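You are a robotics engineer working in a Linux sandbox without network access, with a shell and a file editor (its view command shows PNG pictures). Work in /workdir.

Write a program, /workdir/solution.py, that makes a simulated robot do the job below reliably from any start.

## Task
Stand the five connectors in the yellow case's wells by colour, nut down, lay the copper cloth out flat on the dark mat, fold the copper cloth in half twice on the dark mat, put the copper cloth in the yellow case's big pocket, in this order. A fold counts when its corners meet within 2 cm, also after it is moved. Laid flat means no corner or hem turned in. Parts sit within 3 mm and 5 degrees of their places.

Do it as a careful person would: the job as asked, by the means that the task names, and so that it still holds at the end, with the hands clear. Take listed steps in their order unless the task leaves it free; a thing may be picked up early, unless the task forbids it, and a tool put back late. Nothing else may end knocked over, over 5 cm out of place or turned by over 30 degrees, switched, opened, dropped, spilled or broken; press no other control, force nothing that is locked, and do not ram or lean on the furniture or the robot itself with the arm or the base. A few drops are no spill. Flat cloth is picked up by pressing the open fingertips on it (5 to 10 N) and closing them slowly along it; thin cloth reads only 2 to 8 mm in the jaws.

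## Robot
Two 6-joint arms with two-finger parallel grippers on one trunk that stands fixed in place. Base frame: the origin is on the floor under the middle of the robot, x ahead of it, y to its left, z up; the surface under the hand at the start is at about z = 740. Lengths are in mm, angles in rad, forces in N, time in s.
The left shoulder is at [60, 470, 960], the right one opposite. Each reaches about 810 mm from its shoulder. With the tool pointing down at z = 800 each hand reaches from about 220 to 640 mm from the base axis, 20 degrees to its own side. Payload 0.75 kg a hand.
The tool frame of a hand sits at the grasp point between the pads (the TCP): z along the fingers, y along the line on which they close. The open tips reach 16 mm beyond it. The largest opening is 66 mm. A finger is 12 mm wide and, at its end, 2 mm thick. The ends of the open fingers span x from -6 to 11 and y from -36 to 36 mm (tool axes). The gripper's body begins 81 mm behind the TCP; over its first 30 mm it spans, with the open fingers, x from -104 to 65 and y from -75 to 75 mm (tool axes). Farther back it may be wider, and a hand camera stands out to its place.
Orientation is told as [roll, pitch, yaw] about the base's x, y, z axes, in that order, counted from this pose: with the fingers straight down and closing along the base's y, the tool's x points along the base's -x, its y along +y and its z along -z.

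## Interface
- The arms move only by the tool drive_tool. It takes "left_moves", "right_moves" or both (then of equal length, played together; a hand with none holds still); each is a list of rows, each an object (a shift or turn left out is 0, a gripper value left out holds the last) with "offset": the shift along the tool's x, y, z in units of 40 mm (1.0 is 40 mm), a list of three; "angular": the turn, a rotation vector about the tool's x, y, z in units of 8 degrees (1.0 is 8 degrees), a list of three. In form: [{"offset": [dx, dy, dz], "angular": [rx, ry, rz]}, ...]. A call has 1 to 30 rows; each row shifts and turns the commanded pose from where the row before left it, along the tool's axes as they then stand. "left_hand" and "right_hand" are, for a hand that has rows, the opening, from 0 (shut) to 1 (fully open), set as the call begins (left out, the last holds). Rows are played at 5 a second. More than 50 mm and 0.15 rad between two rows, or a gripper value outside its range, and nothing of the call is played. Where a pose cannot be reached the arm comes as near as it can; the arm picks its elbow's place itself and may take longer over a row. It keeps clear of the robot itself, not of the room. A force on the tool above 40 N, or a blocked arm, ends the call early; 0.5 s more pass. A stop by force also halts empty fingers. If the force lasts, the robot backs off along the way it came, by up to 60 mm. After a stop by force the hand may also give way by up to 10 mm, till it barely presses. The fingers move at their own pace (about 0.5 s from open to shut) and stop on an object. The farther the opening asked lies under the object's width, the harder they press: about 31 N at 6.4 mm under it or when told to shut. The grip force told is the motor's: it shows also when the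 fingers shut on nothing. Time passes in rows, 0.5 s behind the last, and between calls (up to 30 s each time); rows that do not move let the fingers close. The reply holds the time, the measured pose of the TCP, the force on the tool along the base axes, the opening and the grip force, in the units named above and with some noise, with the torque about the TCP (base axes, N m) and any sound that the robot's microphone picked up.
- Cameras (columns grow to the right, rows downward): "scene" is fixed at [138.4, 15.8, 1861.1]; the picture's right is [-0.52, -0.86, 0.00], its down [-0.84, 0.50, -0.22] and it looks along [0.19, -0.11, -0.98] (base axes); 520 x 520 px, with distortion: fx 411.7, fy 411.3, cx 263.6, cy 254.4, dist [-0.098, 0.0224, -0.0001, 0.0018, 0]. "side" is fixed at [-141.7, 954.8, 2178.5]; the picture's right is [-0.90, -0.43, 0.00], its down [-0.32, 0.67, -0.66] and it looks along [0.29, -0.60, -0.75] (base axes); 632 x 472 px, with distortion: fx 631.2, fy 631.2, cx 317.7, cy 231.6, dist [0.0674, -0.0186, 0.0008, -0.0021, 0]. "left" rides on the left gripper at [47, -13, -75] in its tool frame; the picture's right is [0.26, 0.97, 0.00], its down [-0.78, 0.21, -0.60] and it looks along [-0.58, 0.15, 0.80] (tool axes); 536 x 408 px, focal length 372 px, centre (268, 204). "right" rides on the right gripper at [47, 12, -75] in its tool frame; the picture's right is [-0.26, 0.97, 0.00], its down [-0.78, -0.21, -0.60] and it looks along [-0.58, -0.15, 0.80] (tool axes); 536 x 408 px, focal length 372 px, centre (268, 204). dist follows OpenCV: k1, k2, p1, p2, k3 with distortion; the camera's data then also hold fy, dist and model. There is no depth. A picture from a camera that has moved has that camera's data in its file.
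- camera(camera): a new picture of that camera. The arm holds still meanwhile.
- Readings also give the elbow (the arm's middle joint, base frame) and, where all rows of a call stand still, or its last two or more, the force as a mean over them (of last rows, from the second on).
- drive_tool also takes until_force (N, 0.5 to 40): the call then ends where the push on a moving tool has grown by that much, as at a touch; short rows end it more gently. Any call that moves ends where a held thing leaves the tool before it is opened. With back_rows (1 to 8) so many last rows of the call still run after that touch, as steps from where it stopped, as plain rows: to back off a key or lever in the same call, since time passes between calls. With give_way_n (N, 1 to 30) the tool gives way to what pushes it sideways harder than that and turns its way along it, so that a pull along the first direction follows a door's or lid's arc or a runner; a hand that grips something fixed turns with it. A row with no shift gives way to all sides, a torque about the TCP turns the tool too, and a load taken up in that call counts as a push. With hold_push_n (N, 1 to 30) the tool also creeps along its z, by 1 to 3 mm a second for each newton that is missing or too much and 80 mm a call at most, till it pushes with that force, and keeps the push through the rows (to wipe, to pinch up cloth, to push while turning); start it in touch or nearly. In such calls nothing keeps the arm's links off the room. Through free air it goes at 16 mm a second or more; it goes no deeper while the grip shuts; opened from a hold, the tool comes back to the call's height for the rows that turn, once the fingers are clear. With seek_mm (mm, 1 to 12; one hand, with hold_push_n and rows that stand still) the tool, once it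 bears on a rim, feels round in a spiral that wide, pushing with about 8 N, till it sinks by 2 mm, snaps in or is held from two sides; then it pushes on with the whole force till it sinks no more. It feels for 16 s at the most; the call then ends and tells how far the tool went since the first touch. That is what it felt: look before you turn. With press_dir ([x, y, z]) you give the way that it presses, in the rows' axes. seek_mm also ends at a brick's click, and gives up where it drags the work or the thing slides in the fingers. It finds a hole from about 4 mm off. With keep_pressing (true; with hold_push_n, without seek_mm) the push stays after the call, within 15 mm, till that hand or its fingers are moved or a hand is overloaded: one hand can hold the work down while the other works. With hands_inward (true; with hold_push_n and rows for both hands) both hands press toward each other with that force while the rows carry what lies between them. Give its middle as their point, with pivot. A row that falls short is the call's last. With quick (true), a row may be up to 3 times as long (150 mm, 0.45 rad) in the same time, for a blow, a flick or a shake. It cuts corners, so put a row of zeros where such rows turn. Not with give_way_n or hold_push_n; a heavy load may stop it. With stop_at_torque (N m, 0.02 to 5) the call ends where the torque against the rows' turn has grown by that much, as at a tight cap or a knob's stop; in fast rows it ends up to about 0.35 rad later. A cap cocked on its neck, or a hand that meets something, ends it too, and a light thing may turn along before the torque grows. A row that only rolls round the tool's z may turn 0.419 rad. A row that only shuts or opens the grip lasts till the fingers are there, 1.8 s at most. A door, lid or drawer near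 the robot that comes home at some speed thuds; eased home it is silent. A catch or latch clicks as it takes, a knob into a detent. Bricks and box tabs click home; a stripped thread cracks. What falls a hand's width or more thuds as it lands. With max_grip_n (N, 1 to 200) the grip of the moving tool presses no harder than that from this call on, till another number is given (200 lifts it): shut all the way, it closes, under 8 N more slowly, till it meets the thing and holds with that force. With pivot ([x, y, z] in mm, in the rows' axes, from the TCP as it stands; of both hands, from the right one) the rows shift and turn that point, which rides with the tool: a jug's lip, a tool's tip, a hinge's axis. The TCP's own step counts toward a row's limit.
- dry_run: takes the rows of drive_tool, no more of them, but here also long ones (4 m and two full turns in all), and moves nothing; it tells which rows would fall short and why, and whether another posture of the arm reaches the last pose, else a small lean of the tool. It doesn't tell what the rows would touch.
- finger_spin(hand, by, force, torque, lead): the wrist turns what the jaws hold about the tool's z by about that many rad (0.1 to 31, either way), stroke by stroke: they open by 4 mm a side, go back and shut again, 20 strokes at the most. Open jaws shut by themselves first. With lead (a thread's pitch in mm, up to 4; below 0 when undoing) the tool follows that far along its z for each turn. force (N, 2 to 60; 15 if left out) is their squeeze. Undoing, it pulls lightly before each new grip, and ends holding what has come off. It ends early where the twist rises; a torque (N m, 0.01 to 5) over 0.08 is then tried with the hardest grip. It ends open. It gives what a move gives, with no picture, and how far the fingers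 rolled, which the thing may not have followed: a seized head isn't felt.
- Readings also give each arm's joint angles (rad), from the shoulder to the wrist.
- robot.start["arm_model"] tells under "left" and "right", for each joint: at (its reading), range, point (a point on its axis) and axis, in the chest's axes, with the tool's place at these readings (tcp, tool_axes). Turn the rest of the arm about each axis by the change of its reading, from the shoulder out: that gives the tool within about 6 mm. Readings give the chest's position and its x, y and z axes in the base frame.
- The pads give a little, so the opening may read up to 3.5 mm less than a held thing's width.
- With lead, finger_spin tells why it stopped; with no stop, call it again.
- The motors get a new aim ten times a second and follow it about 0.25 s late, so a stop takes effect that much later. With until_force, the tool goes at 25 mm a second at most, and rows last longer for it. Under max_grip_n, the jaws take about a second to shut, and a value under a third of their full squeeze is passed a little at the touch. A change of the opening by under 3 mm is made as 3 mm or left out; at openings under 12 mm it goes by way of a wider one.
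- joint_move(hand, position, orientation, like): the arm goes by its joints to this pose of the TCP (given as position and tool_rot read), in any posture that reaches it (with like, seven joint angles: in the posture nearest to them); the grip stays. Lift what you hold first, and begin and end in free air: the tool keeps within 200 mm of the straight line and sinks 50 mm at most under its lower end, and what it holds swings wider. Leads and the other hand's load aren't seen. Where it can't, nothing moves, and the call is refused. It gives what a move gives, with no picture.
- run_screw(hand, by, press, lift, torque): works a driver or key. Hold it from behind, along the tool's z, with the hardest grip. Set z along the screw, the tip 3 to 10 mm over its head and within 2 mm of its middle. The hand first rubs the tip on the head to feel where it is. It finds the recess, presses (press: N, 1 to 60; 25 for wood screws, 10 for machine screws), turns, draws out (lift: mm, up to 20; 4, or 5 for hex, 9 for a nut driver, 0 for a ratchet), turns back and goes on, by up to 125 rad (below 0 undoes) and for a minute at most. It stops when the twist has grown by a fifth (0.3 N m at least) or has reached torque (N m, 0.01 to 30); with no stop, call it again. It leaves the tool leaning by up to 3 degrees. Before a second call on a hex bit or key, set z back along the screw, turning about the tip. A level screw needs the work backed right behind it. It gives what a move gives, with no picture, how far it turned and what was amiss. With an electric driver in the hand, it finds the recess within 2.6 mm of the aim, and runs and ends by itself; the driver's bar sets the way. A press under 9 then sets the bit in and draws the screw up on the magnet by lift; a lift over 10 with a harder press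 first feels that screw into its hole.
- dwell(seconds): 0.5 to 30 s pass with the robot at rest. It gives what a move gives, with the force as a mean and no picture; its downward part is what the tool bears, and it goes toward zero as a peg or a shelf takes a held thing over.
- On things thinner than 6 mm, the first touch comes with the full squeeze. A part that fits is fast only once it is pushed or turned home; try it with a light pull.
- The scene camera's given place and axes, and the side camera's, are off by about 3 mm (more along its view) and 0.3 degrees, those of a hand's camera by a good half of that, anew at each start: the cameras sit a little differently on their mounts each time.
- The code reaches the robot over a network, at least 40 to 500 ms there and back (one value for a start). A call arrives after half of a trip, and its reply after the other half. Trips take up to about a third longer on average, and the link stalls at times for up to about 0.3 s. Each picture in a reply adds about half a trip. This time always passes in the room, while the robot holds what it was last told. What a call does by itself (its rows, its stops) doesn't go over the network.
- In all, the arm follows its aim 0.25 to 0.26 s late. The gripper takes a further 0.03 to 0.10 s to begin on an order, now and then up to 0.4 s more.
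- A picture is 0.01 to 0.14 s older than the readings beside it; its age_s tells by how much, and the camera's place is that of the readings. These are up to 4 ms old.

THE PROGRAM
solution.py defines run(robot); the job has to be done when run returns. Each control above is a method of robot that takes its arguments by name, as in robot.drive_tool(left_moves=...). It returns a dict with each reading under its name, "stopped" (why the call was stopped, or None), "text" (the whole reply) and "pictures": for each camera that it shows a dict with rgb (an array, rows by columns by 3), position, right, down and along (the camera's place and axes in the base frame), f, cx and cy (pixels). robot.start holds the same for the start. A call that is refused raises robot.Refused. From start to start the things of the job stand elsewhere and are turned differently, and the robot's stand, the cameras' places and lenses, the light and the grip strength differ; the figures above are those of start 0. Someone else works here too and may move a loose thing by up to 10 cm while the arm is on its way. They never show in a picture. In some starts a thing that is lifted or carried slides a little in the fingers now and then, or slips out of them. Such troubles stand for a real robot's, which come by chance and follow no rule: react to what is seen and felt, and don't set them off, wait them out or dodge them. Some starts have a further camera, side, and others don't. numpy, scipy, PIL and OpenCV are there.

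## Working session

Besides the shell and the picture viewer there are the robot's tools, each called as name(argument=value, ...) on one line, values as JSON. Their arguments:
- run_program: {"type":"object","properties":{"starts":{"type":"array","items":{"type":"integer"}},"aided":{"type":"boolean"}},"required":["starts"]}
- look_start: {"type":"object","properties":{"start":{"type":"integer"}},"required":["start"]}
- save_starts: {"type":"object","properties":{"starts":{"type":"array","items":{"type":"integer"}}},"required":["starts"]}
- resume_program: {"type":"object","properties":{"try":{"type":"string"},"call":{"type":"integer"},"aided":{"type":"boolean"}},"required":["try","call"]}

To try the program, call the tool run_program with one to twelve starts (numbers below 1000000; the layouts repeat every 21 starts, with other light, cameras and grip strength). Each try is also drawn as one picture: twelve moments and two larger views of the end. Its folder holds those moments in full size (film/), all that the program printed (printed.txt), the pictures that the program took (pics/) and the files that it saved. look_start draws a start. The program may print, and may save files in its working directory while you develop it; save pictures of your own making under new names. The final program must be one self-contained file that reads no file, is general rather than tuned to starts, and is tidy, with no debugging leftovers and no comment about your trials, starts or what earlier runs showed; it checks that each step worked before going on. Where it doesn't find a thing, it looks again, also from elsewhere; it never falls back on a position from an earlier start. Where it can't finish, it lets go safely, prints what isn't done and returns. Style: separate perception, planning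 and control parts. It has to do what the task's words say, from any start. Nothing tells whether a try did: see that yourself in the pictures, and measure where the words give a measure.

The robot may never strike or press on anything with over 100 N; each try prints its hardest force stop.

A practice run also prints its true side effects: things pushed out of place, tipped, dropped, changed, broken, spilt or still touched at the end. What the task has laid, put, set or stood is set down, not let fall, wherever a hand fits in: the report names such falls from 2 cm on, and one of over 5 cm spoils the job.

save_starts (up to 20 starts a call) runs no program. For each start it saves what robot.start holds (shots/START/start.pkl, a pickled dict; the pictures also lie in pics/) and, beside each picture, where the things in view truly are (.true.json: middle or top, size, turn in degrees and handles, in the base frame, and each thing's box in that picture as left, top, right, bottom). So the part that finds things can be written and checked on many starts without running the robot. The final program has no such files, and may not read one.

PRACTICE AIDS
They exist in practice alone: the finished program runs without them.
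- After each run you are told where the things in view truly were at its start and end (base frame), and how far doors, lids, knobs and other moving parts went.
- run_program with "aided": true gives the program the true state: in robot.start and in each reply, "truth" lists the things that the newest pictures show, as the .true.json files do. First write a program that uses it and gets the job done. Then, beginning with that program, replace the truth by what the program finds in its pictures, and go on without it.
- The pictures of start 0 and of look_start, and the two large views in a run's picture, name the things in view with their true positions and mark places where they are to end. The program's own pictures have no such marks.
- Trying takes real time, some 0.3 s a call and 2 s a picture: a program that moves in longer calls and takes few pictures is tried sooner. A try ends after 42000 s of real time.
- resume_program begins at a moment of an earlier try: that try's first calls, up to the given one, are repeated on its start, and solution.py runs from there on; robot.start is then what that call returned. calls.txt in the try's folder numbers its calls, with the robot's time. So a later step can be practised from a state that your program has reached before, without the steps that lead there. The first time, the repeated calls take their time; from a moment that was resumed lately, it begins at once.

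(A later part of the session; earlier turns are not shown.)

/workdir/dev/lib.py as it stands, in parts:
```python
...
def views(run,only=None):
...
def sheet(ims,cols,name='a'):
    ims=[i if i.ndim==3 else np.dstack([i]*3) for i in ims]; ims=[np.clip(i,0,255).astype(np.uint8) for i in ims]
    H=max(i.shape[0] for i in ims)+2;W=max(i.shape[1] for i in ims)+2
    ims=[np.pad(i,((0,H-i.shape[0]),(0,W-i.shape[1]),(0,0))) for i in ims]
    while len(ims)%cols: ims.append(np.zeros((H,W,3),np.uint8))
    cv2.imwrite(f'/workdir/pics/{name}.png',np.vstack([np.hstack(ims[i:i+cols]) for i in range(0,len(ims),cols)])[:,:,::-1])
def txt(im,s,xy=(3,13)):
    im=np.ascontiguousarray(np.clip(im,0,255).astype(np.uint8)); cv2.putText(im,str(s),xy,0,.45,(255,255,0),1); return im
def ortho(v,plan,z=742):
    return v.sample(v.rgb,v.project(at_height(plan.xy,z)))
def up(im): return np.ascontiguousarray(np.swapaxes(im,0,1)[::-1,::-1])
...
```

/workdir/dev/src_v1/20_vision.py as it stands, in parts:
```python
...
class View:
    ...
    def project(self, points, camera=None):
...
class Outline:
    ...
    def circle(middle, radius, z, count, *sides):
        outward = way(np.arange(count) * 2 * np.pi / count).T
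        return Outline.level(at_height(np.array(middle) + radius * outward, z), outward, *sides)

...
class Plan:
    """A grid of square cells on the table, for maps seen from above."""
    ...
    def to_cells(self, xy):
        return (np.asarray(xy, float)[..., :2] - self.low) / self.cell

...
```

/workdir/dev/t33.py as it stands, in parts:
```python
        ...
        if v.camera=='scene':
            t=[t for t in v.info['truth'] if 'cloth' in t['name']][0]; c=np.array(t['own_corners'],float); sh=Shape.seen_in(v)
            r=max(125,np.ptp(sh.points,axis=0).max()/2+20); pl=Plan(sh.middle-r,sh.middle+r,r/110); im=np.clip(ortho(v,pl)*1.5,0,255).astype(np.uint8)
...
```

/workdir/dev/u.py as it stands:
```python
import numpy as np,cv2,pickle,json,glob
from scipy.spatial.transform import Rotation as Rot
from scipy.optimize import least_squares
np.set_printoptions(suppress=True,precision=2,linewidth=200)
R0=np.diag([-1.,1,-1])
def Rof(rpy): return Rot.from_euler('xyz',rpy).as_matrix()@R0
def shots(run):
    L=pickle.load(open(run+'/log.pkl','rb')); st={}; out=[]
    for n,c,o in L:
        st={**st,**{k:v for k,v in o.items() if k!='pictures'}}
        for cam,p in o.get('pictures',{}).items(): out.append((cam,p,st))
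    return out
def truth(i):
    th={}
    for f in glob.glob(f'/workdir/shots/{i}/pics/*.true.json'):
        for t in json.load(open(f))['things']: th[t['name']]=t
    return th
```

```bash
cd /workdir/dev; for s in 0 3 7 8; do echo "== $s"; sed '/FOLD_ONCE/,$d' ../runs/046_start$s/log.txt | grep -E "SHAPE|LAY_BY|gaps|STRETCH|DRAG|BRUSH|took" | head -20 | sed 's/SHAPE [0-9.]*\///' | cut -c1-150; done; python3 - <<'E'
from lib import *
ims=[]
for s in (0,3,7,8,5,2):
    vs=views('046_start%d'%s,lambda d:d['call']<48)
    sc=[v for v in vs if v.camera=='scene'][-1]; hs=[v for v in vs if v.call>sc.call][:2]
    c=np.array([t for t in sc.info['truth'] if 'cloth' in t['name']][0]['own_corners'],float)
    for v in hs[:1]:
        im=np.clip(v.rgb*1.3,0,255).astype(np.uint8).copy()
        for k,p in enumerate(v.project(c)): cv2.circle(im,tuple(np.rint(p).astype(int)),4,(0,255,0),1); cv2.putText(im,'%d z%d'%(k,c[k,2]-740),tuple(np.rint(p+6).astype(int)),0,.4,(0,255,0))
        ims.append(txt(im,'%d %d'%(s,v.call)))
sheet(ims,3)
E
```

```text
== 0
[38] 0.19 len 235 h 116 true [[524,330,741],[429,302,741],[327,242,741],[506,333,760]]
[38] DRAG_OUT Tip([330,245],153,f6) 
   gaps [0.0]
   gaps [2.3]
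   took {l:Tip([335,233],153,f6)}
[70] 0.3 len 340 h 74 true [[355,252,741],[415,198,741],[389,-88,750],[439,116,743]]
[70] DRAG_OUT Tip([354,248],61,f6) 
   gaps [0.0]
   gaps [1.5]
   took {l:Tip([346,248],61,f6)}
[103] 0.41 len 351 h 118 true [[457,-21,744],[428,191,741],[325,207,746],[407,125,749]]
[103] DRAG_OUT Tip([364,268],100,f11) 
   gaps [2.1]
   took {l:Tip([365,264],100,f11)}
[123] 0.28 len 392 h 96 true [[401,303,741],[356,132,743],[427,-83,746],[358,213,741]]
[123] STRETCH_DIAGONAL {l:Tip([403,302],111,f22) r:Tip([420,-89],-73,f55)}
   gaps [0.0, 2.7]
   gaps [1.3]
   took {l:Tip([404,296],111,f22) r:Tip([426,-84],-73,f55)}
[158] 0.49 len 435 h 223 true [[547,234,741],[346,9,759],[535,-197,755],[319,24,751]]
== 3
[38] 0.17 len 222 h 98 true [[546,360,749],[461,302,741],[380,218,741],[530,288,752]]
[38] DRAG_OUT Tip([388,215],-172,f4) 
   gaps [1.5]
   took {l:Tip([385,220],-172,f4)}
[57] 0.33 len 357 h 71 true [[426,281,741],[416,217,741],[456,1,748],[476,78,743]]
[57] DRAG_OUT Tip([428,283],84,f6) 
   gaps [1.8]
   took {l:Tip([428,282],84,f6)}
[78] 0.31 len 376 h 81 true [[383,-68,746],[420,204,741],[366,298,756],[341,210,745]]
[78] DRAG_OUT Tip([362,305],85,f13) 
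   gaps [1.8]
   took {l:Tip([369,303],85,f13)}
[98] 0.37 len 441 h 94 true [[390,378,741],[363,132,751],[389,-65,743],[412,214,741]]
[98] STRETCH_DIAGONAL {l:Tip([392,379],90,f6) r:Tip([393,-62],-112,f46)}
   gaps [1.8, 1.8]
   took {l:Tip([392,379],90,f6) r:Tip([393,-64],-112,f46)}
[119] 0.51 len 450 h 215 true [[537,224,741],[325,-3,743],[545,-227,751],[339,15,743]]
[119] LAY_BY_EDGE {l:Tip([541,227],80,f27) r:Tip([328,-2],177,f7)} 
   gaps [1.5, 1.8]
   took {l:Tip([540,225],80,f27) r:Tip([328,-2],177,f7)}
== 7
[38] 0.19 len 222 h 84 true [[521,363,744],[442,302,741],[377,201,741],[519,336,742]]
[38] DRAG_OUT Tip([380,200],-168,f7) 
   gaps [2.0]
   took {l:Tip([378,201],-168,f7)}
[57] 0.43 len 349 h 171 true [[451,274,741],[355,190,741],[463,18,743],[409,100,745]]
[57] DRAG_OUT Tip([449,272],63,f2) 
   gaps [1.7]
   took {l:Tip([451,273],63,f2)}
[77] 0.33 len 375 h 89 true [[413,-64,753],[437,194,741],[350,288,742],[367,222,773]]
[77] DRAG_OUT Tip([383,308],81,f19) 
   gaps [3.2]
   took {l:Tip([392,303],81,f19)}
[97] 0.33 len 363 h 103 true [[434,286,741],[379,174,754],[433,-54,743],[406,252,756]]
[97] DRAG_OUT Tip([416,293],102,f25) 
   gaps [1.7]
   took {l:Tip([412,294],102,f25)}
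[113] 0.34 len 368 h 102 true [[434,287,744],[378,174,752],[433,-54,743],[406,250,759]]
[113] DRAG_OUT Tip([418,295],102,f17) 
   gaps [2.3]
   took {l:Tip([414,294],102,f17)}
== 8
[38] 0.2 len 232 h 98 true [[430,375,753],[382,299,741],[318,186,741],[440,306,748]]
[38] DRAG_OUT Tip([334,371],129,f5) 
   gaps [0.0]
   gaps [2.8]
   took {l:Tip([333,364],129,f5)}
[70] 0.31 len 316 h 136 true [[386,85,757],[476,222,751],[404,184,743],[357,40,757]]
[70] DRAG_OUT Tip([318,145],153,f3) 
   gaps [2.4]
   took {l:Tip([318,142],153,f3)}
[89] 0.49 len 391 h 170 true [[276,303,741],[377,76,743],[334,-11,743],[432,245,741]]
[89] LAY_BY_EDGE {l:Tip([483,239],39,f8) r:Tip([409,-75],-59,f10)} 
   gaps [3.2, 2.8]
   took {l:Tip([488,230],39,f8) r:Tip([413,-72],-59,f10)}
[112] 0.66 len 386 h 186 true [[491,114,745],[468,-192,743],[355,-186,745],[327,130,744]]
[112] LAY_BY_EDGE {l:Tip([496,108],39,f2) r:Tip([471,-198],-48,f5)} 
   gaps [2.4, 2.0]
   took {l:Tip([494,108],39,f2) r:Tip([472,-196],-48,f5)}
[136] 0.99 len 454 h 225 true [[276,136,743],[271,-187,743],[573,-188,743],[594,130,743]]
[136] BRUSH Tip([586,-192],-26,f17) 
[148] 0.98 len 455 h 227 true [[274,132,743],[282,-193,743],[577,-191,743],[594,130,743]]
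```

View /workdir/pics/a.png

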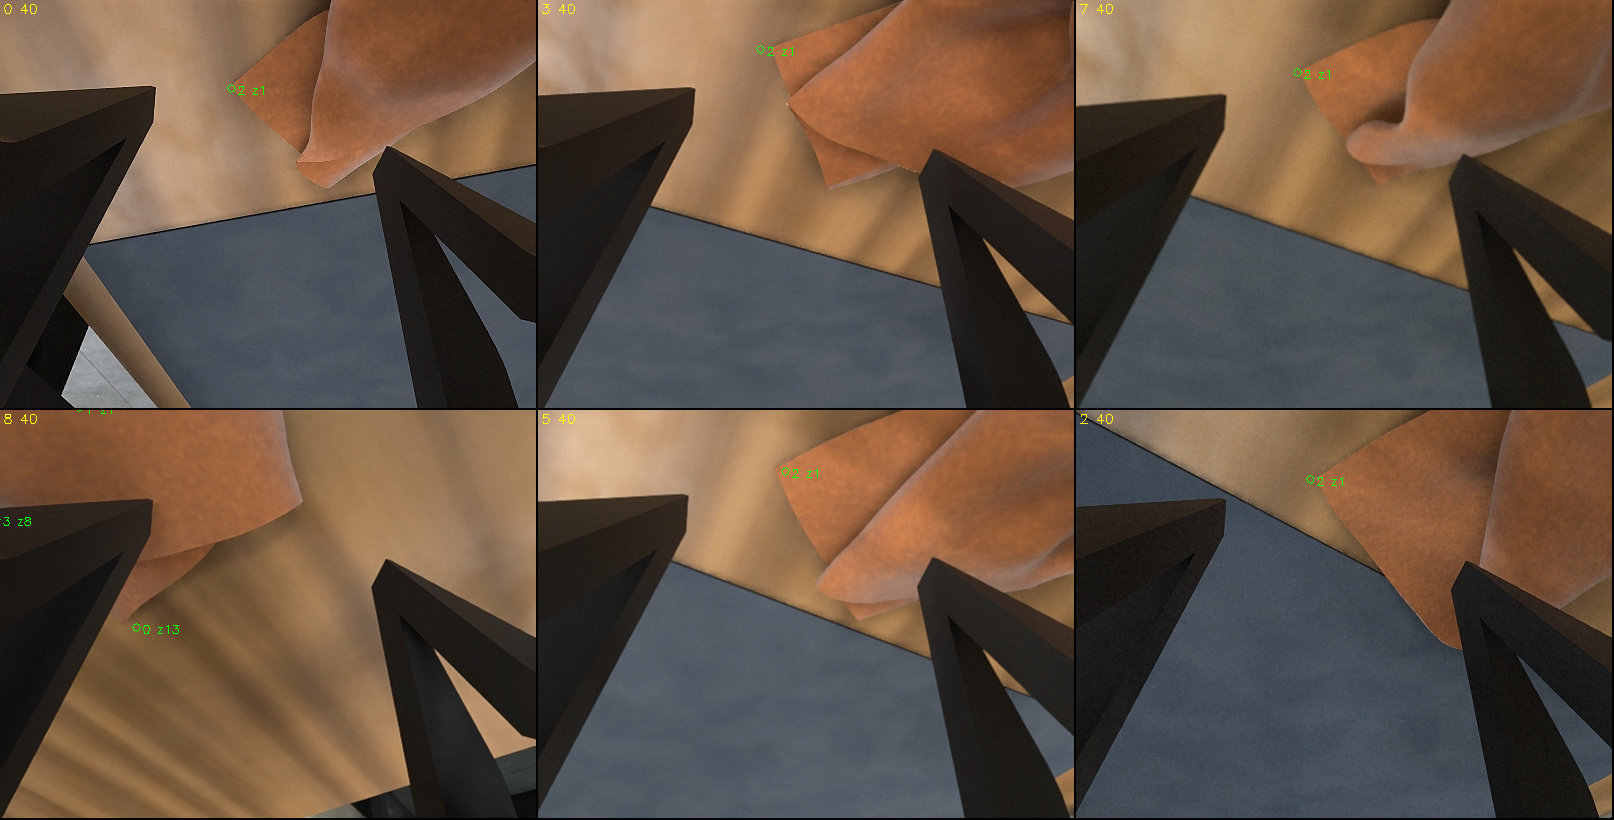

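```bash
cd /workdir/dev; python3 - <<'E'
from lib import *
ims=[]
for s in (0,3,7,2):
    vs=views('046_start%d'%s,lambda d:38<=d['call']<=104)
    sc=[v for v in vs if v.camera=='scene'][:3]; hs=[v for v in vs if v.camera=='left']
    def mark(v,r):
        c=np.array([t for t in r.info['truth'] if 'cloth' in t['name']][0]['own_corners'],float); return c
    v=hs[1]; c=mark(v,sc[0]); im=np.clip(v.rgb*1.3,0,255).astype(np.uint8).copy()
    for k,p in enumerate(v.project(c)): cv2.circle(im,tuple(np.rint(p).astype(int)),4,(0,255,0),1)
    ims.append(txt(cv2.resize(im[:260,90:450],(360,260)),'%d %d'%(s,v.call)))
    for v in sc[1:]:
        c=mark(v,v); pl=Plan((270,-130),(530,420),1.0); im=np.clip(ortho(v,pl)*1.5,0,255).astype(np.uint8)
        for k in c: cv2.circle(im,tuple(np.rint(pl.to_cells(k)).astype(int)),2,(0,255,0),1)
        ims.append(txt(up(im),'%d %d'%(s,v.call)))
    while len(ims)%3: ims.append(np.zeros((9,9,3)))
sheet(ims,3)
E
```

```text
(no output)
```

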